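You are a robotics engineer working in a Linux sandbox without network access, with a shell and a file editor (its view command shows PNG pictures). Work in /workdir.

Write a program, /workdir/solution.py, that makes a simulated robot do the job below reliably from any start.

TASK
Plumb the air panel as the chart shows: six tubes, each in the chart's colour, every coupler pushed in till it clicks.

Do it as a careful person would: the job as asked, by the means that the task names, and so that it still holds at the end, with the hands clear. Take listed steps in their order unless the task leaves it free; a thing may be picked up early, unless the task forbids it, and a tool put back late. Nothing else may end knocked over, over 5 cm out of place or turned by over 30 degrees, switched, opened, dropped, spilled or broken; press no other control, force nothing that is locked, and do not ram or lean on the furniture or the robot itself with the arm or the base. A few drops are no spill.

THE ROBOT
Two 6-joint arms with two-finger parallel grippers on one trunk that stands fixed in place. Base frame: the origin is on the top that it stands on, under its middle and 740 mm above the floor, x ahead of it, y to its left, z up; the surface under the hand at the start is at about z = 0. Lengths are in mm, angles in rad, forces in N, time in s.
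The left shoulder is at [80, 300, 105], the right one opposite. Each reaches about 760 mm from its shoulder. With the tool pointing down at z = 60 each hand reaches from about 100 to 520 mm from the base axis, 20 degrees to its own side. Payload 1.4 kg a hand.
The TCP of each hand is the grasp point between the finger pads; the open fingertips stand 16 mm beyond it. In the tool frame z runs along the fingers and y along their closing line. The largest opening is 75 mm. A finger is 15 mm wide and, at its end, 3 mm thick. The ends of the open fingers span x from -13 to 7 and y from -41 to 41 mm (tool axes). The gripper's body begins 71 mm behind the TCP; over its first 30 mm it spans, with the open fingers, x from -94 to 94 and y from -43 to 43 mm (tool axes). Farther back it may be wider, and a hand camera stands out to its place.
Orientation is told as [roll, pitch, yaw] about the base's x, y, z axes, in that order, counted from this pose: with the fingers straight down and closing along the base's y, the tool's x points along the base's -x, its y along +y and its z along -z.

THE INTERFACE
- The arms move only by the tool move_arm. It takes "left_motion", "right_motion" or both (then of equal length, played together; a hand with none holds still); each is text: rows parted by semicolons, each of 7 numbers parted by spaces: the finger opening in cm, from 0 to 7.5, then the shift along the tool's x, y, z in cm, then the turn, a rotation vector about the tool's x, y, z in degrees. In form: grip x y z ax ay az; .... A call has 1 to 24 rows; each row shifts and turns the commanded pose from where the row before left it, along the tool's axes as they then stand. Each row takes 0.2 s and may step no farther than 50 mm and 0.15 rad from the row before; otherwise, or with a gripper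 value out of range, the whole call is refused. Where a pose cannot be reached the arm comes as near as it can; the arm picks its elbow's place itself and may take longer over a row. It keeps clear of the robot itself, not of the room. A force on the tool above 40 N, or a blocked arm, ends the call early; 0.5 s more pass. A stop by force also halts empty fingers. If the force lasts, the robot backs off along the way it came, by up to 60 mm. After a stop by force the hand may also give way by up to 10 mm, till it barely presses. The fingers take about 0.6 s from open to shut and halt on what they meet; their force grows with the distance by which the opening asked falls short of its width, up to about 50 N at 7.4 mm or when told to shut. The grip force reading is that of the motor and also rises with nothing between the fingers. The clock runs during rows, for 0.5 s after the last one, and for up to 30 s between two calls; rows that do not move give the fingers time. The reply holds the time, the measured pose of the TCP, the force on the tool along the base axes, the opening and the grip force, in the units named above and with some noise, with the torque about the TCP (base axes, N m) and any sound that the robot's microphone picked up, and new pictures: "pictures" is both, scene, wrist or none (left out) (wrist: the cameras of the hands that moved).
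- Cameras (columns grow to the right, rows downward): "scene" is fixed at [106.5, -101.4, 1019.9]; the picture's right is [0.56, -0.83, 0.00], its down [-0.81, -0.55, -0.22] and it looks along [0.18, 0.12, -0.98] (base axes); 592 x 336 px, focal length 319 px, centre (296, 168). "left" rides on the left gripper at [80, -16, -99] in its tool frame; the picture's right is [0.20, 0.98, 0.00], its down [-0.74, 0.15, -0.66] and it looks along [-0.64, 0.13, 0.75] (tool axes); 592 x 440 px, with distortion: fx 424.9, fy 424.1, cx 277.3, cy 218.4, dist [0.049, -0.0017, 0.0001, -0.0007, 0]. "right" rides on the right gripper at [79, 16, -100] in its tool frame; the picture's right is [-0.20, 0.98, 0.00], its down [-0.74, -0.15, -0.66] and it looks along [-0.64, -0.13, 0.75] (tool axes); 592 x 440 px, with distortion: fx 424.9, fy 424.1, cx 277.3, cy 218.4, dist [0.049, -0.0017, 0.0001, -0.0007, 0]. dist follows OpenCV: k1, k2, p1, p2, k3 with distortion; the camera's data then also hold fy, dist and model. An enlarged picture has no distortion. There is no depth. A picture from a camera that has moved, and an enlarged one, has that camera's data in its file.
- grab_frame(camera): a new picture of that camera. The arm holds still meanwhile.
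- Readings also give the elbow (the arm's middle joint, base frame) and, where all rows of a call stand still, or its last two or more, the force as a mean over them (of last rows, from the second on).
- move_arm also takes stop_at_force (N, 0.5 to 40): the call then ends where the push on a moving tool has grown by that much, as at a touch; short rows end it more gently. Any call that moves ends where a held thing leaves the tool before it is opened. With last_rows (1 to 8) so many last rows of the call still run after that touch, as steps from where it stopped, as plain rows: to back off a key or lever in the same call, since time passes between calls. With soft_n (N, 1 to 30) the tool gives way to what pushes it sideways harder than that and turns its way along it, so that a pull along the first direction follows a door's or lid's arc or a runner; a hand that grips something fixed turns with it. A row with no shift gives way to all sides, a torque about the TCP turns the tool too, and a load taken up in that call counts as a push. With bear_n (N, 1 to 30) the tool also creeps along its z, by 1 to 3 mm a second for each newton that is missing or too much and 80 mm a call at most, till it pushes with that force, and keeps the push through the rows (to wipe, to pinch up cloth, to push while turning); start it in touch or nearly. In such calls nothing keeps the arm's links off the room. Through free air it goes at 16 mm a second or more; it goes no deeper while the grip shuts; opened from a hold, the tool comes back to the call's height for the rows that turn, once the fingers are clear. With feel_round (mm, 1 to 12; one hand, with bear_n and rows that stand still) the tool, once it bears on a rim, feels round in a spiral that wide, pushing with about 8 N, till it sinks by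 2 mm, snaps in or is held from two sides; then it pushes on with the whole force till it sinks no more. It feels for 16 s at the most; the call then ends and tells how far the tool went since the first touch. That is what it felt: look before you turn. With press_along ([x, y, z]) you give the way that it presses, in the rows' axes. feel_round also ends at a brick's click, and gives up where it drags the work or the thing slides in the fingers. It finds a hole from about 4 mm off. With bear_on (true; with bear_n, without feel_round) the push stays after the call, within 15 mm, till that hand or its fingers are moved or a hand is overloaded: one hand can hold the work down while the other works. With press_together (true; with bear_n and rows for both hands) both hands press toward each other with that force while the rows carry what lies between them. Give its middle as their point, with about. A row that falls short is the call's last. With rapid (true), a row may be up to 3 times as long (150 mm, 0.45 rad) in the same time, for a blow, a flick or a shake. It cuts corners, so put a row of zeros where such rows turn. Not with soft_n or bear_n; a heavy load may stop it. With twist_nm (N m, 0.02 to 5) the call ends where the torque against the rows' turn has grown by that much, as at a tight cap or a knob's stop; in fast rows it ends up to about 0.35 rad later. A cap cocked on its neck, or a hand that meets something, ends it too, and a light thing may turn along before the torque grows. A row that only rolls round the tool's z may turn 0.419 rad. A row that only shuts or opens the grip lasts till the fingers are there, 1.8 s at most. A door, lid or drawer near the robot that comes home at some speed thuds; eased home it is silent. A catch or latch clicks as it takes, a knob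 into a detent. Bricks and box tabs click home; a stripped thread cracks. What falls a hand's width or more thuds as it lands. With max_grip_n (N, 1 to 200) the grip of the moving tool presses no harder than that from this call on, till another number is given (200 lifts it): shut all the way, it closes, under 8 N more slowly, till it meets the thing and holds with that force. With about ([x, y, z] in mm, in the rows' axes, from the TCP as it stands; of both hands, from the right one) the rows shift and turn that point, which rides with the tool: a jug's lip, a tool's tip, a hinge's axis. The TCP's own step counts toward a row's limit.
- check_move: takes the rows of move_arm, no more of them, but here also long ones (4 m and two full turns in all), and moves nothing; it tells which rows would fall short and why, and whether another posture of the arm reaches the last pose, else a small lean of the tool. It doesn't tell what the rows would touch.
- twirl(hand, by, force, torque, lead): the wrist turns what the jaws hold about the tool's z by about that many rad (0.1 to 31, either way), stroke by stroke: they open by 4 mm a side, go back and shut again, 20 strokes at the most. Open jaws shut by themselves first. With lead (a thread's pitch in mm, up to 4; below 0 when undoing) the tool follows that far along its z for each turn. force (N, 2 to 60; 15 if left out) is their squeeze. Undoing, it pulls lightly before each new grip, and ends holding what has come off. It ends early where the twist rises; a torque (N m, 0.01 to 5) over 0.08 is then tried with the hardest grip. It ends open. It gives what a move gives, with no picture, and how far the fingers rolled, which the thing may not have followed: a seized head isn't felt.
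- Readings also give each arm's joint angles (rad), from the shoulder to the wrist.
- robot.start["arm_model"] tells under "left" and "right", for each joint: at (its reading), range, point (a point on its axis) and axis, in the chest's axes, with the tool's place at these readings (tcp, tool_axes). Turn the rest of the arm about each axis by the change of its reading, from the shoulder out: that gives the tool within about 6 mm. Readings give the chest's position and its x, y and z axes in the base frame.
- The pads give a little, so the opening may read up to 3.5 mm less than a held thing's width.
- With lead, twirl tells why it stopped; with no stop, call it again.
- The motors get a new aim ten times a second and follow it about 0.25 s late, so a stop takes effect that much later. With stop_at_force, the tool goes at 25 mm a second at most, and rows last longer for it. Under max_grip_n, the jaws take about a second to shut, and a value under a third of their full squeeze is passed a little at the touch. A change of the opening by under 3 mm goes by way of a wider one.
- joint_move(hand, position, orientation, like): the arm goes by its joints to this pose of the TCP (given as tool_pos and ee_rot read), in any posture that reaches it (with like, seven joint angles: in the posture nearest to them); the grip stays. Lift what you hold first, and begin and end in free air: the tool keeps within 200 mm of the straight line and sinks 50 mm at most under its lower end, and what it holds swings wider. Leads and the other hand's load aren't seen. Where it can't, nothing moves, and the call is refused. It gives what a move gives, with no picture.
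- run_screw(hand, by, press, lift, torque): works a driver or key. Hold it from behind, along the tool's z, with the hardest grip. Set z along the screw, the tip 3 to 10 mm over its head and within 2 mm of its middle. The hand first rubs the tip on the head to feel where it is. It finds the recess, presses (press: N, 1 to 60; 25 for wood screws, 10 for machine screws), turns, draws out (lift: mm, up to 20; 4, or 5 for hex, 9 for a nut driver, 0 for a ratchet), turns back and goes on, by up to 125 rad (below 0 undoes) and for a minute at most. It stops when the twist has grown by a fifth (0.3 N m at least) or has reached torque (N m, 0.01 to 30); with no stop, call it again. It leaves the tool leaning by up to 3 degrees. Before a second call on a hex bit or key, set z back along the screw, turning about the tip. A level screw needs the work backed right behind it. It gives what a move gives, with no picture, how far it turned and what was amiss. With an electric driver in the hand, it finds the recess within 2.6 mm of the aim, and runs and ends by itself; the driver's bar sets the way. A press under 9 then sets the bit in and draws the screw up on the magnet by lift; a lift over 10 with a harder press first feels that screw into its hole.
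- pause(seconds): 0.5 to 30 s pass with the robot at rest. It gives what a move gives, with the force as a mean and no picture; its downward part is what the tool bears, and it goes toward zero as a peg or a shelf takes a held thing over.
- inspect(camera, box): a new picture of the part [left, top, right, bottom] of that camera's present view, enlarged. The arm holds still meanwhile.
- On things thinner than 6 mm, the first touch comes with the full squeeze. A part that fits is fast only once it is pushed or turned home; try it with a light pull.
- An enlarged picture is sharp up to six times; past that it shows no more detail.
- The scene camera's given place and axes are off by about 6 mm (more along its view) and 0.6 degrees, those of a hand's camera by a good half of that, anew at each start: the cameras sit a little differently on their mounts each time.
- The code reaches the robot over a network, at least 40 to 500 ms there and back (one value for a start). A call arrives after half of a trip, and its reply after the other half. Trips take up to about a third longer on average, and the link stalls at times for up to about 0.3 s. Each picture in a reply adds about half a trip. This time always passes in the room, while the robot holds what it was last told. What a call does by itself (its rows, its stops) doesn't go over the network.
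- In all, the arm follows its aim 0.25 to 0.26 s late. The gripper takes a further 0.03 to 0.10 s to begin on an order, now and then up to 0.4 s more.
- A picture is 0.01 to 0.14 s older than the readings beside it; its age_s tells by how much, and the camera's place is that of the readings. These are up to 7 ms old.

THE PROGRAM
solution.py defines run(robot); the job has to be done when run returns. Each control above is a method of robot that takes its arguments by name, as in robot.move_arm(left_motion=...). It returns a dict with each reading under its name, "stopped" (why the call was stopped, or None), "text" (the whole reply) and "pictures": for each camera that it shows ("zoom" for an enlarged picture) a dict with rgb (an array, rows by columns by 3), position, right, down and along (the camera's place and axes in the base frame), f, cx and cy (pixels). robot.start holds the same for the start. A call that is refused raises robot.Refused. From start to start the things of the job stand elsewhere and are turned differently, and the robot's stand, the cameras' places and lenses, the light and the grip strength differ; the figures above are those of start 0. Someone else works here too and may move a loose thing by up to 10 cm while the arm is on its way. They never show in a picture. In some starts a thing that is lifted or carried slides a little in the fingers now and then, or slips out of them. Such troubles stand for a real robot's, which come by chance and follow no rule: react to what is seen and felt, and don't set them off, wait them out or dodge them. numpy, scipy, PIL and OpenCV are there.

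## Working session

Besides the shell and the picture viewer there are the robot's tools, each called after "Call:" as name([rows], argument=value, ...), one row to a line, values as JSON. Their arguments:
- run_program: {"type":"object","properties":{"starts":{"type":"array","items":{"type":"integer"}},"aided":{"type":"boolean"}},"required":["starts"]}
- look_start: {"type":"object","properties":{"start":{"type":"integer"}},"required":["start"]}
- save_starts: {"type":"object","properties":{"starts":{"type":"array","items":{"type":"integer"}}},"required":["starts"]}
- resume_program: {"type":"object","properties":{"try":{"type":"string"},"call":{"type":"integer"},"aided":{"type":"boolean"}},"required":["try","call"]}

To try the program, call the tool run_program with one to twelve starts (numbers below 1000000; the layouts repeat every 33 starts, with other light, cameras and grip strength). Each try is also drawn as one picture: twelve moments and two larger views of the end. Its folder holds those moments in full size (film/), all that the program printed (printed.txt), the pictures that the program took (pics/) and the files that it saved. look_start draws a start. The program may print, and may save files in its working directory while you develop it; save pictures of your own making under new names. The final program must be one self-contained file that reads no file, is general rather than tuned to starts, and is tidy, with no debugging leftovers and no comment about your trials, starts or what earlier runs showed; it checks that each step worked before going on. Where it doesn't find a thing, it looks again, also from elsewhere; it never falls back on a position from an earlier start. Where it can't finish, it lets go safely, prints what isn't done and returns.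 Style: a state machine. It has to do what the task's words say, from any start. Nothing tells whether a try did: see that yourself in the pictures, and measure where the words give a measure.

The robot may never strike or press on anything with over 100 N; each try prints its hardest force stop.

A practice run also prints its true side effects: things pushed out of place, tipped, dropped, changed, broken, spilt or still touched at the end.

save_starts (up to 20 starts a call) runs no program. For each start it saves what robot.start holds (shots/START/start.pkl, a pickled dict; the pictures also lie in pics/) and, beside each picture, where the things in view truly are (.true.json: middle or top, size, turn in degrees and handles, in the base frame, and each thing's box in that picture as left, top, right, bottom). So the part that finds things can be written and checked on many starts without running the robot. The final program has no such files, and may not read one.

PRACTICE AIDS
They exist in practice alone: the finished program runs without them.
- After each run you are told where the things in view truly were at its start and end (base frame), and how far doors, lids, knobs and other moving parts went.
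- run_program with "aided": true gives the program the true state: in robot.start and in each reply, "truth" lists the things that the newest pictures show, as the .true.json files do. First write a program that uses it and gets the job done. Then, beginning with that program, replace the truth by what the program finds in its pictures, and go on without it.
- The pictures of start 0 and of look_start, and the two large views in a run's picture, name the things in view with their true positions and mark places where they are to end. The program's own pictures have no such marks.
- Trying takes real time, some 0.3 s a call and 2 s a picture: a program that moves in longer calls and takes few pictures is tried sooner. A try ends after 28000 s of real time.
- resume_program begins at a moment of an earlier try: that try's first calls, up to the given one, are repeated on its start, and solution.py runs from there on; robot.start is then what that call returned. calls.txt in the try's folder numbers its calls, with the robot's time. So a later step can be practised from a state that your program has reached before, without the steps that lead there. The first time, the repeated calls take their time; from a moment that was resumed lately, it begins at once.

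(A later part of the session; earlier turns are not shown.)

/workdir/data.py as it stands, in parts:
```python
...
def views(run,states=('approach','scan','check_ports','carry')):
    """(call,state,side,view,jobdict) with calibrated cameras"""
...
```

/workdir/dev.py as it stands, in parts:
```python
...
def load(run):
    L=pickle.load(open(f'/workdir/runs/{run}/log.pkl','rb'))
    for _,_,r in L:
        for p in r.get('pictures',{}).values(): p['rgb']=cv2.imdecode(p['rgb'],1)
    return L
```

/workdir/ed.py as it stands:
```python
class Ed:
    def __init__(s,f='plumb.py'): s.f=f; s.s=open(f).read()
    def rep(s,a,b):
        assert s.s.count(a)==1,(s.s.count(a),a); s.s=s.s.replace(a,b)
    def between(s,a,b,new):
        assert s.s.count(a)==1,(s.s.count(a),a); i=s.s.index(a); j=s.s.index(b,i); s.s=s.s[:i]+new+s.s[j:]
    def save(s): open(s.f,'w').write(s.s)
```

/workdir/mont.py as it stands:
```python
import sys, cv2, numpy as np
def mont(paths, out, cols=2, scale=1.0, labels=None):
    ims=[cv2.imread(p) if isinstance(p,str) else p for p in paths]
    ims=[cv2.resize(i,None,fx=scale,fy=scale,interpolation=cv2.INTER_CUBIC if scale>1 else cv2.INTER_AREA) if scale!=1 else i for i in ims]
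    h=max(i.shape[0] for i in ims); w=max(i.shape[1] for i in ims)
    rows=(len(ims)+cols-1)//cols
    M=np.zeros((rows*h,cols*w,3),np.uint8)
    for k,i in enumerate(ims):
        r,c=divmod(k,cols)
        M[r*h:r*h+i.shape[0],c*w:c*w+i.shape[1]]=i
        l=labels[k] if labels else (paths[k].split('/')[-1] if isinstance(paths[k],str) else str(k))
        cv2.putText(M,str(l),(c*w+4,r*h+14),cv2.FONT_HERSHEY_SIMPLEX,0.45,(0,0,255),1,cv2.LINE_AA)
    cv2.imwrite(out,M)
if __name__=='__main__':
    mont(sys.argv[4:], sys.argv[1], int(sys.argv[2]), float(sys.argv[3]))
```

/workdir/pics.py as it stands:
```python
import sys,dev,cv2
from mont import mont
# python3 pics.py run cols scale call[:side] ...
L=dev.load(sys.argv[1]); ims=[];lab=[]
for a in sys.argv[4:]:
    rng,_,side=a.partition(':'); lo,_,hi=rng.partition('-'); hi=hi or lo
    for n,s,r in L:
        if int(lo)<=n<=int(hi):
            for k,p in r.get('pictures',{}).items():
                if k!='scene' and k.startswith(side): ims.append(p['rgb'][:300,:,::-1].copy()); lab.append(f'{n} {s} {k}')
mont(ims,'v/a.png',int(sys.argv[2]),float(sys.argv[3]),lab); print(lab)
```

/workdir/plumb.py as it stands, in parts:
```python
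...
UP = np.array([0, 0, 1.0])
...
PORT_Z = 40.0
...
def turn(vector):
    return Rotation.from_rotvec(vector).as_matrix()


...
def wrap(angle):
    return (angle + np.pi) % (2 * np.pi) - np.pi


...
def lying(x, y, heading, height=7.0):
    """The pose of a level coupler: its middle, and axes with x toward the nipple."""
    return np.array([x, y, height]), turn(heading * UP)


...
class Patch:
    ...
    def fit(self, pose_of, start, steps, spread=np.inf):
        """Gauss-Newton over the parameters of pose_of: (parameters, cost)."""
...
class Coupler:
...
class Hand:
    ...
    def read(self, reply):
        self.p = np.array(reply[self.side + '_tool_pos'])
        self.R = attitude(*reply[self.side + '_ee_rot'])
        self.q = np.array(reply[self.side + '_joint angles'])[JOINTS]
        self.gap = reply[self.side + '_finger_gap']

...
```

```bash
cd /workdir && cat > a_.py <<'E'
import dev,sys,numpy as np
run=sys.argv[1]; lo,hi=int(sys.argv[2]),int(sys.argv[3]); side=sys.argv[4]
for n,s,r in dev.load(run):
    if lo<=n<=hi and side+'_tool_pos' in r:
        print(n,s,r['time'],r[side+'_tool_pos'],r[side+'_ee_rot'],'q',r[side+'_joint angles'],'gap',r[side+'_finger_gap'],'F',r[side+'_wrist_force'],r.get('heard',''))
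        for l in r['text'].split('\n'):
            if 'reach' in l or 'stopped' in l: print('     ',l[:600])
E
cp a_.py calls.py; python3 calls.py 020_start60 143 152 right; grep -n "^1[45][0-9]" runs/020_start60/calls.txt | sed -n 5,12p | cut -c1-700; python3 brief.py 020_start47 | cut -c1-500
```

```text
143 scan 259.7 [228.2, -345.0, 134.5] [-0.016, -0.014, -0.007] q [-0.201, -0.225, 0.0, 1.984, 1.365, 1.583, -0.194] gap 0.0 F [-1.5, 0.6, -0.4] 
145 approach 262.6 [311.3, 42.4, 86.0] [0.056, -0.463, -0.93] q [1.023, 0.677, 0.0, 1.068, 1.524, 2.021, 1.969] gap 0.0 F [-2.0, -3.6, -0.4] 
146 grasp 264.1 [329.9, 15.5, 38.2] [0.047, -0.477, -0.949] q [0.955, 0.639, 0.0, 1.321, 1.3, 2.035, 1.92] gap 0.0 F [0.2, -0.3, -0.4] 
147 grasp 265.0 [329.0, 17.1, 39.3] [0.049, -0.474, -0.948] q [0.958, 0.639, 0.0, 1.316, 1.304, 2.035, 1.922] gap 0.0 F [-0.8, -1.3, -1.0] 
148 grasp 267.3 [333.9, 17.3, 31.7] [0.086, -0.492, -0.953] q [0.958, 0.63, 0.0, 1.365, 1.234, 2.063, 1.913] gap 10.8 F [-0.2, 2.5, 15.6] 
149 let_go 274.2 [335.2, 16.0, 37.0] [0.094, -0.51, -0.955] q [0.962, 0.623, 0.0, 1.356, 1.248, 2.08, 1.915] gap 24.5 F [-2.2, -0.5, 0.2] 
      right hand out of reach, approached as far as the arm can: row 1 (row 1: the arm can't take that pose from this posture; short by 0.0 mm and 0.052 rad)
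150 scan 275.9 [331.9, 0.7, 94.2] [0.19, -0.445, -0.665] q [0.913, 0.335, 0.0, 1.562, 1.038, 2.009, 1.487] gap 8.8 F [11.0, 7.6, -5.0] 
      left hand out of reach, approached as far as the arm can: row 5 (row 5: the arm would meet the other arm; short by 35.0 mm and 0.052 rad)
151 scan 277.9 [340.9, -27.3, 122.2] [0.307, -0.374, -0.552] q [0.782, 0.145, 0.0, 1.714, 0.883, 1.841, 1.22] gap 8.0 F [-1.3, -1.2, -0.8] pop
      stopped in row 4 (right hand): the force on the tool passed its limit at 41 N (the readings are from after the stop); the commanded pose is now the measured one
152 scan 280.6 [253.0, -333.2, 136.0] [0.035, -0.099, -0.018] q [-0.178, -0.209, 0.0, 1.957, 1.302, 1.52, -0.159] gap 8.0 F [4.1, 6.6, -1.7] 
144:144 260.1 s check_move
145:145 262.6 s move_arm
146:146 264.1 s move_arm
147:147 265.0 s move_arm
148:148 267.3 s move_arm
149:149 274.2 s move_arm
150:150 275.9 s move_arm
151:151 277.9 s move_arm
===== 020_start47
[0 t=0] survey stock al325,357/-21 al302,297/-21 ul274,196/8 ll385,148/6 ul283,132/8(0.97,0.16) ll393,83/5 ur357,-24/1 ur359,-88/2 lr309,-163/33 lr344,-217/33(0.81,0.21) ar400,-262/-25 ar373,-319/-25
[122 t=216] 2B H310,-161/33(0.62,0.2) G(-35,14,0) z2. g12.9
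[130 t=228] lay_down
[132 t=230] let_go
[133 t=232] scan >> call 135 right hand out of reach, approached as far as the arm can: row 4 (row 4: joint 4 at its end (1 is at the shoulder); short by 5.0 mm and 0 >> call 135 heard: pop >> call 135 stopped in row 4 (right hand): the force on the tool passed its limit at 41 N (the readings are from after the stop); the commanded pose  stock lr352,-92/1 lr341,-218/-19
[136 t=238] check_ports G z0. g12.9 >> call 143 heard: pop P14:14,1,1 snap OK
[147 t=258] check_ports
[162 t=282] 2B H369,-90/28 H373,-84/26 G(-28,7,0) z0.5 g13.7
[172 t=294] lay_down
[174 t=297] let_go
[175 t=299] scan stock lr355,-51/53 ar321,-271/-96
[178 t=306] X H317,-274/-110(0.66,0.13) >> call 181 right hand out of reach, approached as far as the arm can: row 1 (row 1: joint 6 at its end (1 is at the shoulder); short by 13.0 mm and  >> call 182 right hand out of reach, approached as far as the arm can: row 1 (row 1: joint 6 at its end (1 is at the shoulder); short by 13.0 mm and  >> call 183 right hand out of reach, approached as far as the arm can: row 1 (row 1: joint 6 at its end (1 is at the shoulder); short by 11.0 mm and  >> call 18
[184 t=314] let_go
[185 t=316] scan stock lr354,-49/54 ar321,-271/-95
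[199 t=344] X H318,-271/-110(0.54,0.13) >> call 202 right hand out of reach, approached as far as the arm can: row 1 (row 1: joint 6 at its end (1 is at the shoulder); short by 10.0 mm and  >> call 203 right hand out of reach, approached as far as the arm can: row 1 (row 1: joint 6 at its end (1 is at the shoulder); short by 11.0 mm and  >> call 204 right hand out of reach, approached as far as the arm can: row 1 (row 1: joint 6 at its end (1 is at the shoulder); short by 10.0 mm and  >> call 20
[205 t=351] let_go
[206 t=353] scan stock ar320,-271/-98
[209 t=361] X >> call 211 right hand out of reach, approached as far as the arm can: row 13 (row 13: joint 6 at its end (1 is at the shoulder); short by 4.0 mm and H317,-272/-110(0.68,0.13) >> call 212 right hand out of reach, approached as far as the arm can: row 1 (row 1: joint 6 at its end (1 is at the shoulder); short by 10.0 mm and  >> call 213 right hand out of reach, approached as far as the arm can: row 1 (row 1: joint 6 at its end (1 is at the shoulder); short by 10.0 mm and  >> call 21
[215 t=369] let_go
[216 t=370] scan stock ar319,-271/-98
[219 t=379] X H318,-271/-110(0.85,0.11)(-0.2, 0) G(7,0,0) z0.5 g14.1
[225 t=389] lay_down
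[227 t=394] let_go
[228 t=396] scan stock ar324,-62/107(0.84,0.11)
[231 t=403] X H309,-59/59(0.41,0.22) H328,-46/105 H310,-44/113(0.49,0.19) H314,-52/-63(0.47,0.23)
[243 t=417] scan stock ar324,-63/107(0.84,0.10)
[246 t=425] check_ports
[248 t=430] finish
Not done: the black tube is not plugged into X.
```

```bash
cd /workdir && python3 calls.py 020_start47 122 136 right;  python3 calls.py 020_start47 162 184 right | cut -c1-260; python3 - <<'E'
import dev
L=dev.load('020_start47'); m=L[0][2]['arm_model']['right']; print(m)
E
python3 pics.py 020_start47 4 0.66 123-137:right 163-180:right
```

```text
122 release 216.5 [413.2, -319.8, 86.5] [0.003, -0.459, 0.026] q [-0.066, 0.073, 0.0, 1.923, 0.688, 1.527, -0.082] gap 23.9 F [1.4, 0.4, -1.2] 
124 approach 218.3 [275.6, -199.2, 74.2] [-0.003, -0.457, 0.574] q [0.419, -0.375, 0.0, 2.351, 0.714, 1.506, -0.14] gap 0.0 F [-0.7, -0.8, -0.4] 
126 grasp 220.8 [298.4, -183.0, 29.6] [-0.005, -0.443, 0.571] q [0.445, -0.187, 0.0, 2.402, 0.487, 1.524, -0.113] gap 0.0 F [-0.6, -1.0, 0.8] 
127 grasp 221.7 [300.5, -181.0, 30.8] [-0.007, -0.45, 0.571] q [0.449, -0.185, 0.0, 2.396, 0.482, 1.524, -0.11] gap 0.0 F [-0.8, -0.1, 0.9] 
128 grasp 224.2 [302.3, -180.5, 16.2] [0.0, -0.468, 0.573] q [0.442, -0.164, 0.0, 2.449, 0.393, 1.513, -0.115] gap 12.9 F [-1.3, -0.1, 2.1] 
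129 grasp 225.6 [283.2, -180.0, 28.5] [-0.026, -0.544, 0.581] q [0.494, -0.332, 0.0, 2.541, 0.387, 1.552, -0.075] gap 12.9 F [6.5, 1.4, 0.9] 
130 carry 228.0 [357.8, -114.9, 33.1] [-0.213, -0.352, 0.122] q [0.663, 0.312, 0.0, 1.833, 0.801, 1.934, 0.545] gap 12.9 F [2.3, -10.5, 1.8] 
132 lay_down 230.4 [350.3, -104.6, 21.4] [-0.218, -0.476, 0.063] q [0.737, 0.278, 0.0, 1.946, 0.674, 2.035, 0.668] gap 12.9 F [5.5, -19.6, 4.3] 
133 let_go 232.5 [352.3, -103.4, 75.3] [-0.108, -0.473, 0.002] q [0.698, 0.171, 0.0, 1.847, 0.819, 1.953, 0.663] gap 25.1 F [4.0, -13.2, -3.9] 
134 scan 234.3 [297.7, -137.4, 120.7] [-0.051, -0.239, 0.412] q [0.627, 0.017, 0.0, 1.812, 1.089, 1.67, 0.209] gap 4.6 F [21.5, -13.3, -15.8] 
135 scan 236.2 [305.3, -161.6, 124.4] [0.017, -0.304, 0.181] q [0.513, -0.077, 0.0, 1.894, 1.031, 1.651, 0.318] gap 4.2 F [4.2, -3.3, -0.9] pop
      right hand out of reach, approached as far as the arm can: row 4 (row 4: joint 4 at its end (1 is at the shoulder); short by 5.0 mm and 0.017 rad)
      stopped in row 4 (right hand): the force on the tool passed its limit at 41 N (the readings are from after the stop); the commanded pose is now the measured one
136 scan 238.4 [231.5, -346.2, 122.4] [0.058, -0.028, -0.021] q [-0.264, -0.209, 0.0, 2.019, 1.319, 1.508, -0.244] gap 4.2 F [5.9, 1.3, -1.9] 
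162 release 281.6 [413.9, -241.6, 83.5] [-0.005, -0.454, 0.039] q [0.18, 0.099, 0.0, 1.906, 0.688, 1.637, 0.127] gap 23.9 F [-1.3, 0.0, -1.2] 
164 approach 283.2 [317.9, -120.0, 74.2] [-0.089, -0.468, 0.045] q [0.716, 0.019, 0.0, 2.019, 0.782, 1.927, 0.634] gap 4.9 F [2.3, -4.7, 0.0] 
166 approach 285.1 [334.8, -116.3, 75.8] [0.042, -0.454, 0.45] q [0.581, -0.005, 0.0, 2.049, 0.642, 1.585, 0.117] gap 4.9 F [-1.9, -1.8, 0.0] 
168 grasp 287.3 [366.3, -105.0, 33.1] [-0.003, -0.461, 0.454] q [0.581, 0.166, 0.0, 2.04, 0.478, 1.63, 0.113] gap 4.9 F [-1.6, -0.9, -0.1] 
169 grasp 288.1 [366.9, -106.3, 32.0] [-0.003, -0.459, 0.449] q [0.576, 0.169, 0.0, 2.042, 0.475, 1.63, 0.115] gap 4.9 F [0.0, 0.1, 0.3] 
170 grasp 290.6 [369.2, -105.6, 16.2] [-0.003, -0.459, 0.452] q [0.574, 0.202, 0.0, 2.07, 0.414, 1.628, 0.11] gap 13.7 F [-0.7, -1.6, 1.6] 
171 grasp 292.1 [340.5, -114.2, 22.2] [-0.017, -0.459, 0.461] q [0.609, 0.091, 0.0, 2.173, 0.426, 1.653, 0.133] gap 13.3 F [1.7, -2.2, 1.0] 
172 carry 294.3 [376.4, -100.8, 48.2] [-0.168, -0.447, 0.108] q [0.67, 0.295, 0.0, 1.805, 0.745, 1.948, 0.543] gap 13.3 F [3.3, -9.8, -0.9] 
174 lay_down 296.9 [351.5, -87.9, 21.8] [-0.127, -0.478, 0.031] q [0.74, 0.272, 0.0, 1.946, 0.632, 1.976, 0.679] gap 12.9 F [6.6, -16.0, 0.7] 
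175 let_go 298.9 [350.2, -53.2, 81.8] [0.135, -0.436, -0.07] q [0.719, 0.18, 0.0, 1.82, 0.731, 1.775, 0.716] gap 23.9 F [0.7, 0.8, -0.6] 
176 scan 300.8 [232.2, -136.9, 133.5] [0.012, 0.019, 0.316] q [0.679, 0.031, 0.0, 1.763, 1.36, 1.552, 0.361] gap 0.0 F [-0.3, 0.5, 0.6] 
177 scan 303.6 [220.2, -209.0, 133.5] [-0.002, 0.028, -0.012] q [0.41, -0.161, 0.0, 1.944, 1.386, 1.562, 0.422] gap 0.0 F [1.8, -0.1, 0.6] 
178 scan 305.8 [214.2, -352.4, 132.4] [0.011, 0.025, -0.022] q [-0.265, -0.232, 0.0, 2.005, 1.395, 1.567, -0.243] gap 0.0 F [-1.2, 1.2, -1.8] 
180 approach 310.2 [323.2, -243.5, 81.2] [-0.04, -0.455, -1.681] q [0.316, 0.141, 0.0, 1.848, 1.391, 1.965, 2.054] gap 0.0 F [-1.2, -0.7, -0.3] 
181 grasp 311.6 [323.6, -243.8, 81.2] [-0.041, -0.456, -1.683] q [0.314, 0.141, 0.0, 1.848, 1.391, 1.965, 2.054] gap 0.0 F [-0.9, -0.8, -0.8] 
      right hand out of reach, approached as far as the arm can: row 1 (row 1: joint 6 at its end (1 is at the shoulder); short by 13.0 mm and 0.14 rad)
182 grasp 312.5 [323.4, -245.7, 81.2] [-0.047, -0.459, -1.686] q [0.307, 0.145, 0.0, 1.845, 1.396, 1.965, 2.054] gap 0.0 F [-1.4, 0.1, -0.6] 
      right hand out of reach, approached as far as the arm can: row 1 (row 1: joint 6 at its end (1 is at the shoulder); short by 13.0 mm and 0.122 rad)
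183 grasp 313.3 [323.4, -249.5, 80.8] [-0.047, -0.459, -1.702] q [0.293, 0.145, 0.0, 1.847, 1.396, 1.965, 2.056] gap 0.0 F [0.7, 0.0, 0.7] 
      right hand out of reach, approached as far as the arm can: row 1 (row 1: joint 6 at its end (1 is at the shoulder); short by 11.0 mm and 0.105 rad)
184 grasp 314.2 [323.3, -252.2, 80.5] [-0.049, -0.461, -1.711] q [0.284, 0.143, 0.0, 1.85, 1.396, 1.965, 2.056] gap 0.0 F [0.8, 0.9, 0.0] 
      right hand out of reach, approached as far as the arm can: row 1 (row 1: joint 6 at its end (1 is at the shoulder); short by 10.0 mm and 0.105 rad)
{'at': [0.00436, 0.43406, 0.0, 1.27112, 1.43745, 1.568, 0.00681], 'range': [[-2.58309, 3.01942], [-1.53589, 2.05949], [0.0, 0.0], [0.03491, 3.05433], [-1.53589, 1.53589], [0.03491, 3.10669], [-2.05949, 2.05949]], 'point': [[60.0, -300.0, -40.9], [80.0, -299.9, 0.0], [80.0, -299.9, 0.0], [191.0, -299.4, 239.5], [441.9, -298.3, 266.2], [481.3, -298.2, 192.1], [441.7, -298.2, 156.9]], 'axis': [[0.0, 0.0, 1.0], [-0.0044, 1.0, 0.0], [0.0, 0.0, 0.0], [-0.0044, 1.0, 0.0], [-0.0044, 1.0, 0.0], [-1.0, -0.0044, 0.0012], [-0.0012, 0.0029, -1.0]], 'slides': [False, False, False, False, False, False, False], 'tcp': [397.6, -297.7, 25.9], 'tool_axes': [[-1.0, 0.0025, 0.0012], [0.0025, 1.0, 0.0028], [-0.0012, 0.0029, -1.0]]}
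['124 approach right', '130 carry right', '134 scan right', '135 scan right', '136 scan right', '137 check_ports right', '164 approach right', '166 approach right', '172 carry right', '176 scan right', '177 scan right', '178 scan right', '180 approach right']
```

View /workdir/v/a.png

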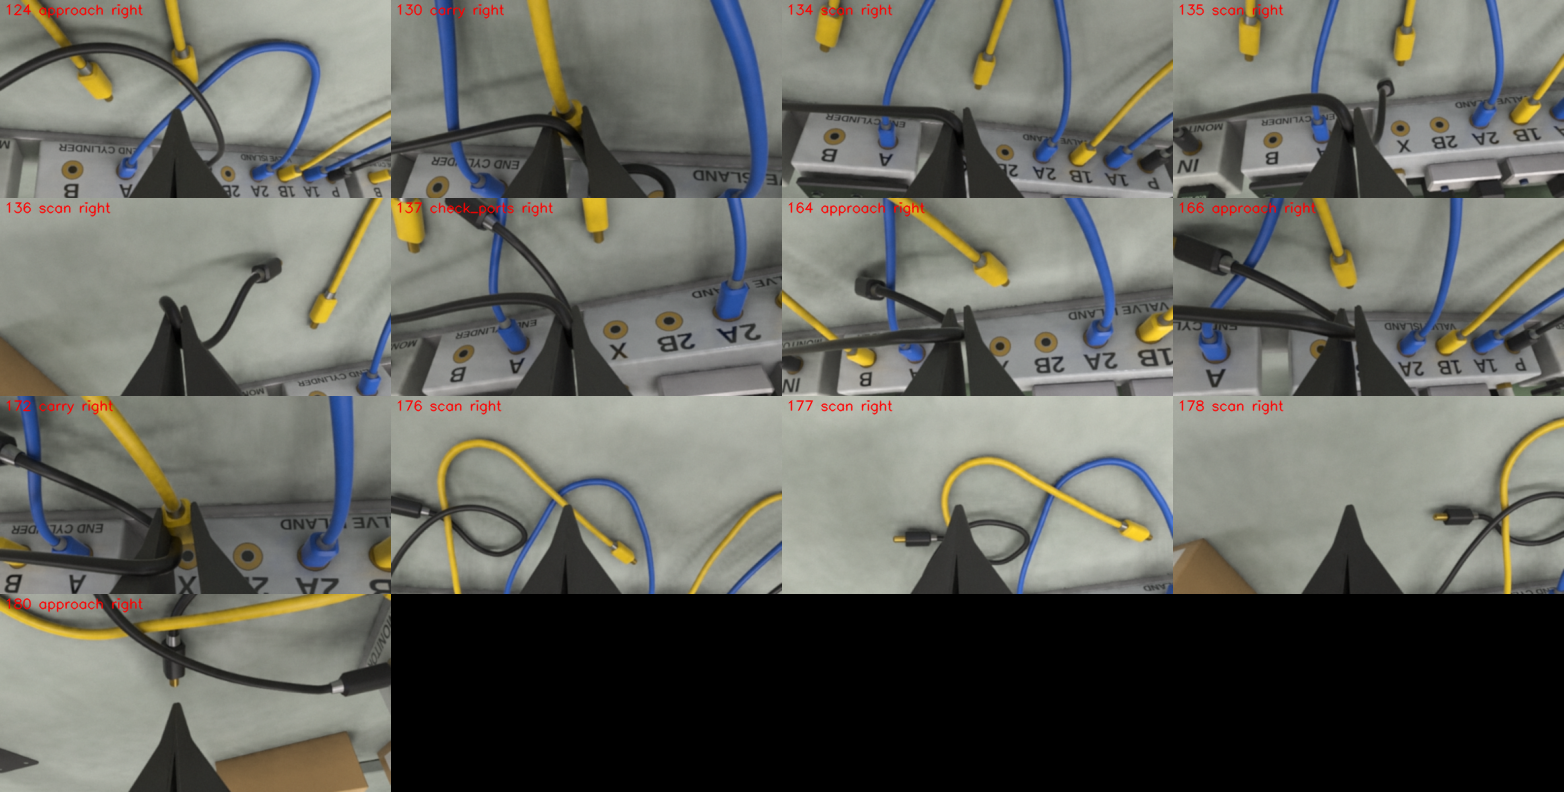

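```bash
cd /workdir && python3 brief.py 020_start50 | cut -c1-700 | head -8; grep -n "carry\|lay_down" runs/020_start50/log.txt | tr '\n' ' '; python3 pics.py 020_start63 4 0.66 5-6:left 103-109:left 131-139:left 162-170:left
```

```text
===== 020_start50
[0 t=0] survey stock al332,322/33 al367,270/32 ul304,201/11 ul328,150/14 ll396,100/-3 ll392,36/-3 ur384,-62/1 lr319,-82/5 ur386,-125/2(0.79,0.01) lr326,-145/5(0.97,0.10) ar405,-283/-17 ar385,-343/-18
[39 t=77] 2A H387,-61/7 G z-0.1 g13.0 s-0.5 P14:17,-1,1 snap OK
[78 t=146] END B H326,-146/9(0.66,0.22) G(0,21,0) z1. g12.7 s2.5 P14:11,0,-1 P19:13,0,0 P14:5,0,4 P14:11,0,-2 P19:15,0,-1 snap OK
[100 t=185] 2B H395,-115/17 H397,-113/14(0.74,0.02) G z0. g12.7 s-0.5 P14:12,-1,2 P19:14,-1,2 P14:12,-2,3 P19:13,-1,3 P14:6,0,-5 P14:6,4,0 P14:12,-2,2 P19:14,-2,2 P14:6,0,9
[139 t=249] lay_down
[141 t=251] let_go
[142 t=253] scan stock al332,322/33 al367,270/31 lr427,-26/35 ar405,-282/-17 ar386,-344/-18
12:[11 t=24] carry  28:[23 t=44] carry  43:[34 t=66] carry  58:[43 t=83] carry  73:[59 t=110] carry  89:[72 t=132] carry  104:[84 t=155] carry  128:[108 t=195] carry  153:[139 t=249] lay_down  178:[158 t=291] carry  194:[169 t=311] carry  209:[179 t=332] carry  225:[190 t=353] carry  ['5 survey left', '6 survey left', '104 approach left', '106 approach left', '107 scan left', '108 scan left', '109 scan left', '132 approach left', '134 approach left', '135 scan left', '136 scan left', '137 scan left', '139 approach left', '163 approach left', '168 scan left', '169 scan left', '170 scan left']
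```

View /workdir/v/a.png

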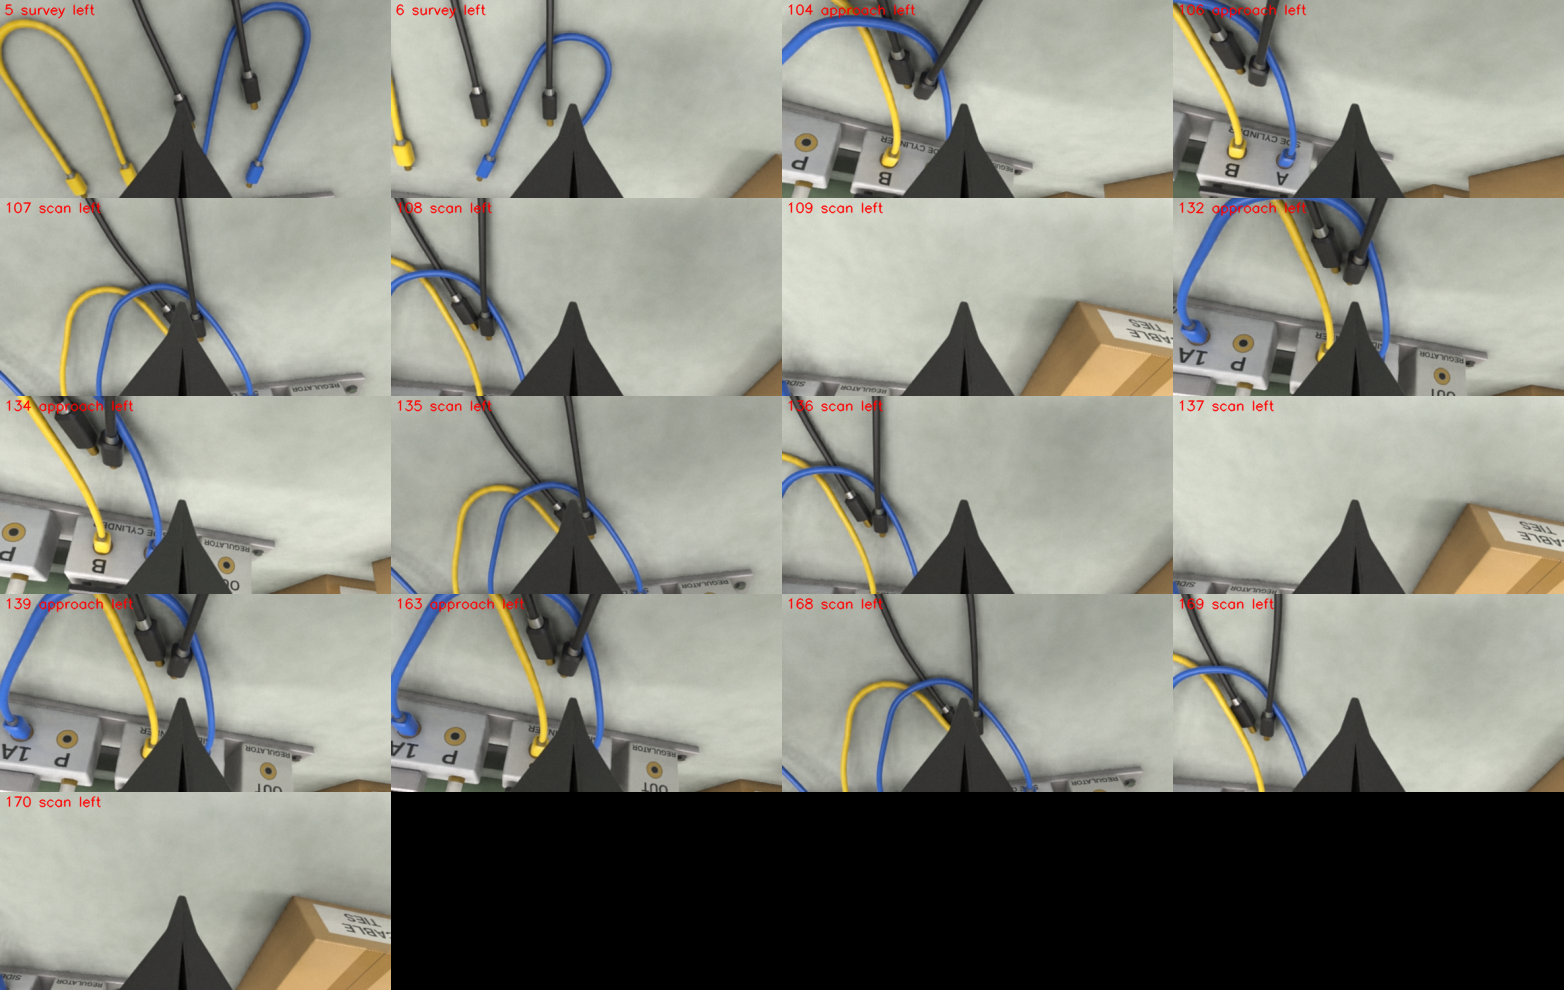

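```bash
cd /workdir && sed -n 100,156p runs/020_start50/log.txt | cut -c1-120; python3 pics.py 020_start50 4 0.66 5-6:right 79-109:right 143-145:right
```

```text
   hover [ 326.1 -146.8] 9.0 0.66 0.22 (-0.47, 0)
   T [326.0, -153.0, 7.0] 7.0 90
[81 t=148] grasp 
   grip (0, 21, 0) [1.9 0.6 1. ] 12.7
[84 t=155] carry 
   held [-4.5 -0.  15.6] slid 2.5
   T [385.0, -237.0, 43.0] 0.0 97
[85 t=157] insert 
   before [-7.3  0.  -0.2]
   push (12, 14) [11.8 -0.9 -1.5] [-14.2, -1.1, -9.5] 
   push (12, 19) [13.6 -0.4 -0.9] [-14.3, -1.0, -4.4] 
   push (11, -2.5) [ 8.3 -0.6 -3.6] [1.9, 0.0, -8.9] 
   before [-8.5  0.7  4.3]
   push (12, 14) [5.2 0.1 4.3] [-15.3, 1.4, 6.5] 
   push (11, -2.5) [-3.5 -1.7 -1. ] [1.9, 1.2, -0.1] 
   before [-7.8  0.3 -3.8]
   push (12, 14) [11.7 -0.6 -2.9] [-12.8, -0.1, 1.7] 
   push (12, 19) [15.7 -0.7 -1.3] [-18.8, -2.5, -4.0] snap
   push (11, -2.5) [10.5  0.7 -4. ] [4.1, 1.6, 2.9] 
[99 t=183] release 
plugged END B
[100 t=185] choose 
[100 t=185] approach 2B
   hover [ 395.1 -115.3] 17.4 0.83 0.05 (-0.47, 0)
   hover [ 397.9 -113. ] 14.6 0.74 0.02 (-0.47, 0)
   T [397.0, -123.0, 8.0] 12.0 81
[106 t=191] grasp 
   grip (0, 0, 0) [0.4 0.  0. ] 12.7
[108 t=195] carry 
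   held [-6.6  0.  15.5] slid -0.5
   T [389.0, -69.0, 40.0] 1.0 83
[109 t=197] insert 
   before [-6.3 -0.6 -0.8]
   push (12, 14) [12.8 -1.8  2.2] [-13.5, 1.4, 6.1] 
   push (12, 19) [14.8 -1.8  2.4] [-22.8, -3.0, 3.7] 
   push (11, -2.5) [8.  0.8 0.8] [2.5, 0.9, 2.6] 
   before [-22.5   0.6   5. ]
   push (12, 14) [12.  -2.   3.2] [-17.0, -1.7, -4.1] 
   push (12, 19) [13.8 -1.6  3.4] [-19.7, -0.8, -1.5] 
   push (11, -2.5) [6.6 1.1 1.9] [5.6, 2.0, -1.4] 
   before [-8.   0.  -5.2]
   push (12, 14) [ 6.7  0.3 -5.8] [-15.9, 1.7, 7.4] 
   push (11, -2.5) [-2.2  1.4 -9.6] [1.0, 1.0, 0.3] 
   before [-7.2  4.8  0.3]
   push (12, 14) [6.8 4.4 0.2] [-20.0, -1.4, 4.3] 
   push (11, -2.5) [-1.3  3.3 -5. ] [1.9, 1.7, -0.5] 
   before [-7.7 -3.8  0.1]
   push (12, 14) [12.8 -2.2  2.4] [-18.1, -0.4, -0.2] 
   push (12, 19) [14.7 -2.   2.8] [-23.0, -1.1, 0.8] 
   push (11, -2.5) [ 8.2 -0.2  1.1] [2.6, 2.1, 2.1] 
   before [-22.    0.8   9.5]
   push (12, 14) [ 6.7 -0.4  9.2] [-20.3, -1.4, 2.4] 
   push (11, -2.5) [-1.9 -0.5  4.5] [2.3, 1.2, -0.6] 
[139 t=249] lay_down 
[141 t=251] let_go 
[142 t=253] scan 
stock al332,322/33(0.95,0.00) al367,270/31(0.95,0.00) lr427,-26/35(1.00,0.04) ar405,-282/-17(0.94,0.00) ar386,-344/-18(0
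['5 survey right', '6 survey right', '80 approach right', '85 carry right', '102 approach right', '104 approach right', '106 approach right', '109 carry right', '143 scan right', '144 scan right', '145 scan right']
```

View /workdir/v/a.png

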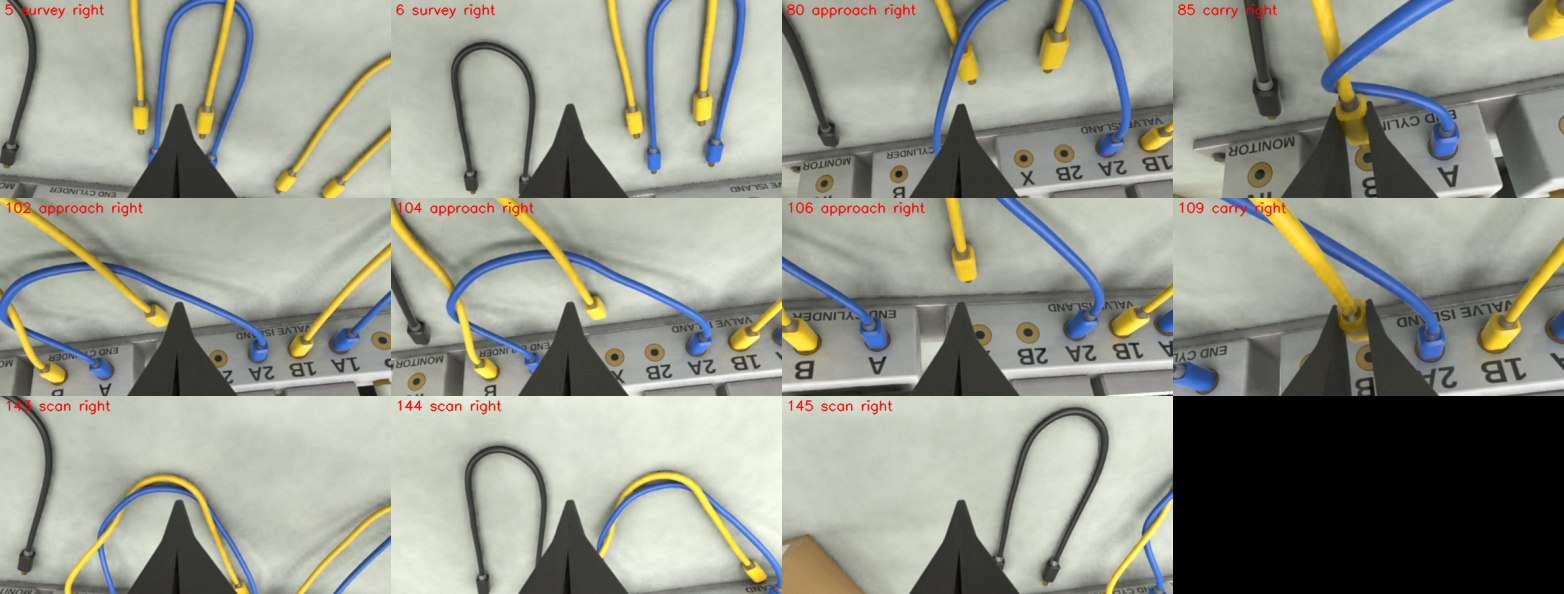

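```bash
cd /workdir && cat data.py; ls runs | tr '\n' ' '; cat > a_.py <<'E'
import glob,re,numpy as np
out=[]
for f in sorted(glob.glob('runs/0[12]*/log.txt')):
    L=open(f).read().split('\n')
    for i,l in enumerate(L):
        m=re.match(r'   T \[(.*), (.*), (.*)\] (\S+) (\S+)',l)
        if m and (L[i-1].startswith('   hover')):
            z,t=float(m[3]),float(m[5])
            out.append((z,t))
            if abs(t-90)>4 or z>9: print(f[5:16],L[i-1][9:60],l)
o=np.array(out); print(len(o))
E
python3 a_.py
```

```text
import dev,pickle,numpy as np,os
from plumb import *
def views(run,states=('approach','scan','check_ports','carry')):
    """(call,state,side,view,jobdict) with calibrated cameras"""
    L=dev.load(run); S=pickle.load(open(f'/workdir/runs/{run}/saves.pkl','rb')); keys=sorted(S); out=[]
    for n,s,r in L:
        if s in states and r.get('pictures'):
            ks=[k for k in keys if k[0]<n and k[1]==s] or keys[:1]
            d=pickle.loads(S[ks[-1]])
            for side,p in r['pictures'].items():
                if side in d['hands']:
                    h=d['hands'][side]; h.read(r); out.append((n,s,side,h.view(p),d,r.get('truth')))
    return out
002_start1 004_start7 005_start40 006_start13 006_start2 006_start28 008_start2 009_start2 010_start2 011_start2 012_start2 013_start0 013_start22 013_start29 013_start32 013_start4 013_start7 014_start2 015_start2 016_start2 017_start2 018_start2 019_start15 019_start2 019_start4 020_start33 020_start37 020_start38 020_start40 020_start42 020_start47 020_start50 020_start51 020_start55 020_start60 020_start62 020_start63 020_start33 [ 300.3 -201.5] 1.6 0.62 0.17 (-0.47, 0)    T [435.0, 90.0, 40.0] 0.0 90
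020_start33 [ 333.8 -228.3] -52.1 0.49 0.34 (-0.47, 0)    T [435.0, 90.0, 40.0] 0.0 90
020_start37 [ 337.4 -285.9] -3.2 0.93 0.0 (-0.47, 0)    T [435.0, 90.0, 40.0] -1.0 90
020_start37 [ 322.9 -323.4] -73.2 0.95 0.0 (-0.47, 0)    T [435.0, 90.0, 40.0] -1.0 90
020_start38 [ 370.8 -338.2] 16.7 0.93 0.0 (-0.47, 0)    T [435.0, 90.0, 40.0] 0.0 90
020_start38 [ 371.3 -337.8] -57.5 0.96 0.0 (-0.47, 0)    T [435.0, 90.0, 40.0] 0.0 90
020_start40 [ 394.1 -118. ] -52.9 0.76 0.03 (-0.47, 0)    T [373.0, -123.0, 9.0] -54.0 83
020_start40 [ 366.9 -125.6] -72.7 0.94 0.02 (-0.47, 0)    T [348.0, -130.0, 8.0] -75.0 84
020_start40 [ 384.4 -330.4] -13.0 0.92 0.0 (-0.47, 0)    T [435.0, 40.0, 40.0] 0.0 90
020_start40 [ 372.3 -375.9] -63.9 0.94 0.0 (-0.47, 0)    T [435.0, 40.0, 40.0] 0.0 90
020_start42 [ 373.9 -235.8] 12.2 0.92 0.0 (-0.47, 0)    T [435.0, 140.0, 40.0] 0.0 89
020_start42 [ 383.8 -272.1] -49.4 0.95 0.0 (-0.47, 0)    T [435.0, 140.0, 40.0] 0.0 89
020_start47 [ 401.5 -262.1] -26.8 0.9 0.0 (-0.47, 0)    T [435.0, 90.0, 40.0] 0.0 91
020_start47 [ 374.4 -315.5] -49.5 0.94 0.0 (-0.47, 0)    T [435.0, 90.0, 40.0] 0.0 91
020_start47 [ 317.4 -274.8] -110.5 0.66 0.13 (-0.47, 0)    T [435.0, 90.0, 40.0] 0.0 91
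020_start47 [ 318.2 -271.3] -110.7 0.54 0.13 (-0.47, 0)    T [435.0, 90.0, 40.0] 0.0 91
020_start47 [ 317.2 -272.3] -110.0 0.68 0.13 (-0.47, 0)    T [435.0, 90.0, 40.0] 0.0 91
020_start47 [ 318.7 -271. ] -110.4 0.85 0.11 (-0.2, 0)    T [435.0, 90.0, 40.0] 0.0 91
020_start47 [314.3 -52. ] -63.9 0.47 0.23 (-0.47, 0)    T [435.0, 90.0, 40.0] 0.0 91
020_start50 [ 397.9 -113. ] 14.6 0.74 0.02 (-0.47, 0)    T [397.0, -123.0, 8.0] 12.0 81
020_start50 [ 406.6 -282.9] -18.9 0.89 0.0 (-0.47, 0)    T [435.0, 90.0, 40.0] -1.0 90
020_start50 [ 381.2 -321. ] -55.2 0.95 0.0 (-0.47, 0)    T [435.0, 90.0, 40.0] -1.0 90
020_start51 [377.7 233.1] 39.4 0.69 0.23 (-0.47, 0)    T [370.0, 235.0, 9.0] 44.0 78
020_start51 [ 252.9 -273.5] 38.2 0.94 0.0 (-0.47, 0)    T [435.0, 90.0, 40.0] -1.0 89
020_start51 [ 310.6 -320.3] -66.7 0.95 0.0 (-0.47, 0)    T [435.0, 90.0, 40.0] -1.0 89
020_start55 [ 381.9 -266.6] 9.4 0.94 0.0 (-0.47, 0)    T [435.0, 90.0, 40.0] 0.0 90
020_start55 [ 391.1 -313.4] -50.9 0.96 0.0 (-0.47, 0)    T [435.0, 90.0, 40.0] 0.0 90
020_start60 [394.   16.1] 122.9 0.16 0.23 (-0.2, 0)    T [395.0, 18.0, 9.0] -58.0 81
020_start60 [ 356.3 -205.1] -13.3 0.92 0.0 (-0.47, 0)    T [435.0, 190.0, 40.0] 0.0 89
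020_start60 [ 341.4 -237.5] -66.6 0.95 0.0 (-0.47, 0)    T [435.0, 190.0, 40.0] 0.0 89
020_start60 [ 216.7 -246.1] -114.9 0.92 0.01 (-0.2, 0)    T [218.0, -244.0, 10.0] 32.0 99
020_start62 [334.9 208. ] 6.7 0.77 0.2 (-0.47, 0)    T [344.0, 208.0, 8.0] 6.0 84
020_start63 [325.4 132.9] -3.7 0.4 0.33 (-0.47, 0)    T [334.0, 125.0, 8.0] 1.0 81
170
```

```bash
cd /workdir && cp plumb.py plumb_v3.py && grep -A1 "hover" runs/020_start40/log.txt | grep -v "^--" | head -24 | cut -c1-70 | paste - - ; grep panel runs/020_start40/log.txt; python3 - <<'E'
from ed import Ed
e=Ed()
e.rep('''def lying(x, y, heading, height=7.0):
    """The pose of a level coupler: its middle, and axes with x toward the nipple."""
    return np.array([x, y, height]), turn(heading * UP)
''','''def lying(x, y, heading, dip=0.0, raised=0.0):
    """The pose of a coupler that rests on its lowest edge: its middle, and axes with x toward the nipple."""
    height = 7 * np.cos(dip) + max(-14 * np.sin(dip), 10 * np.sin(dip), 22 * np.sin(dip) - 3.8 * np.cos(dip))
    return np.array([x, y, height + raised]), turn(heading * UP) @ turn([0, dip, 0])
''')
e.rep('''    heading: float
    score: float = 0.0
    clutter: float = 0.0
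    height: float = 7.0
''','''    heading: float
    dip: float = 0.0
    raised: float = 0.0
    score: float = 0.0
    clutter: float = 0.0
''')
e.rep("return lying(*self.place, self.heading, self.height)","return lying(*self.place, self.heading, self.dip, self.raised)")
e.rep("x, _ = patch.fit(pose_of, x, [0.6, 0.6, 0.04])","x, _ = patch.fit(pose_of, [*x, 0], [0.6, 0.6, 0.04, 0.06], np.array([np.inf, np.inf, np.inf, DIP_SPREAD]))")
e.rep("best = Coupler(colour, x[:2], wrap(x[2]), score, g['covered'])","best = Coupler(colour, x[:2], wrap(x[2]), x[3], score=score, clutter=g['covered'])")
e.rep("SEATED_DEPTH = 8.5 ","DIP_SPREAD = 0.15\nSEATED_DEPTH = 8.5 ")
e.rep("height=PORT_Z - 1, tube","raised=PORT_Z - 8, tube")
e.save()
E
cat > mkset.py <<'E'
# approach views with the true couplers in them
import glob,pickle,numpy as np,data,plumb,sys
from multiprocessing import Pool
def f(run):
    out=[]
    for n,s,side,v,d,truth in data.views(run,('approach','scan')):
        T=[t for t in truth or [] if t['name'].endswith('coupler') and t['centre'][2]<35]
        out.append((run,n,s,side,v,d['panel'],d['plugged'],T))
    return out
runs=[r[5:] for r in sorted(glob.glob('runs/020*'))]
with Pool(4) as p: R=sum(p.map(f,runs),[])
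pickle.dump(R,open('set020.pkl','wb')); print(len(R))
E
nproc; python3 mkset.py
```

```text
   hover [389.4 -48.4] 1.4 0.94 0.02 (-0.47, 0)	   T [374.0, -58.0, 7.0] 0.0 90
   hover [ 393.7 -112.5] -58.3 1.0 0.02 (-0.47, 0)	   hover [ 394.1 -118. ] -52.9 0.76 0.03 (-0.47, 0)
   T [373.0, -123.0, 9.0] -54.0 83	   hover [ 366.9 -125.6] -72.7 0.94 0.02 (-0.47, 0)
   T [348.0, -130.0, 8.0] -75.0 84	   hover [ 391.8 -146. ] 2.8 0.88 0.02 (-0.47, 0)
   T [373.0, -157.0, 7.0] 2.0 90	   hover [395.4 -78.2] 36.0 0.95 0.02 (-0.47, 0)
   hover [395.3 -78.6] 36.0 0.9 0.03 (-0.47, 0)	   T [377.0, -89.0, 7.0] 35.0 90
   hover [383.2 136.2] -16.4 0.88 0.03 (-0.47, 0)	   T [372.0, 127.0, 7.0] -18.0 90
   hover [414.4 193.7] 37.8 0.97 0.02 (-0.47, 0)	   hover [414.4 193.4] 37.7 0.89 0.02 (-0.47, 0)
   T [405.0, 185.0, 7.0] 36.0 90	   hover [ 387.1 -223.1] -17.9 0.87 0.2 (-0.47, 0)
   T [368.0, -234.0, 7.0] -19.0 90	   hover [ 368.1 -282.4] -49.3 0.97 0.02 (-0.47, 0)
   hover [ 368.9 -281.9] -49.2 0.96 0.02 (-0.47, 0)	   T [348.0, -294.0, 7.0] -50.0 90
   hover [383.1 261.8] 37.7 0.95 0.0 (-0.47, 0)	   T [376.0, 254.0, 7.0] 36.0 90
panel [460.25 -48.74   0.02]
2
605
```

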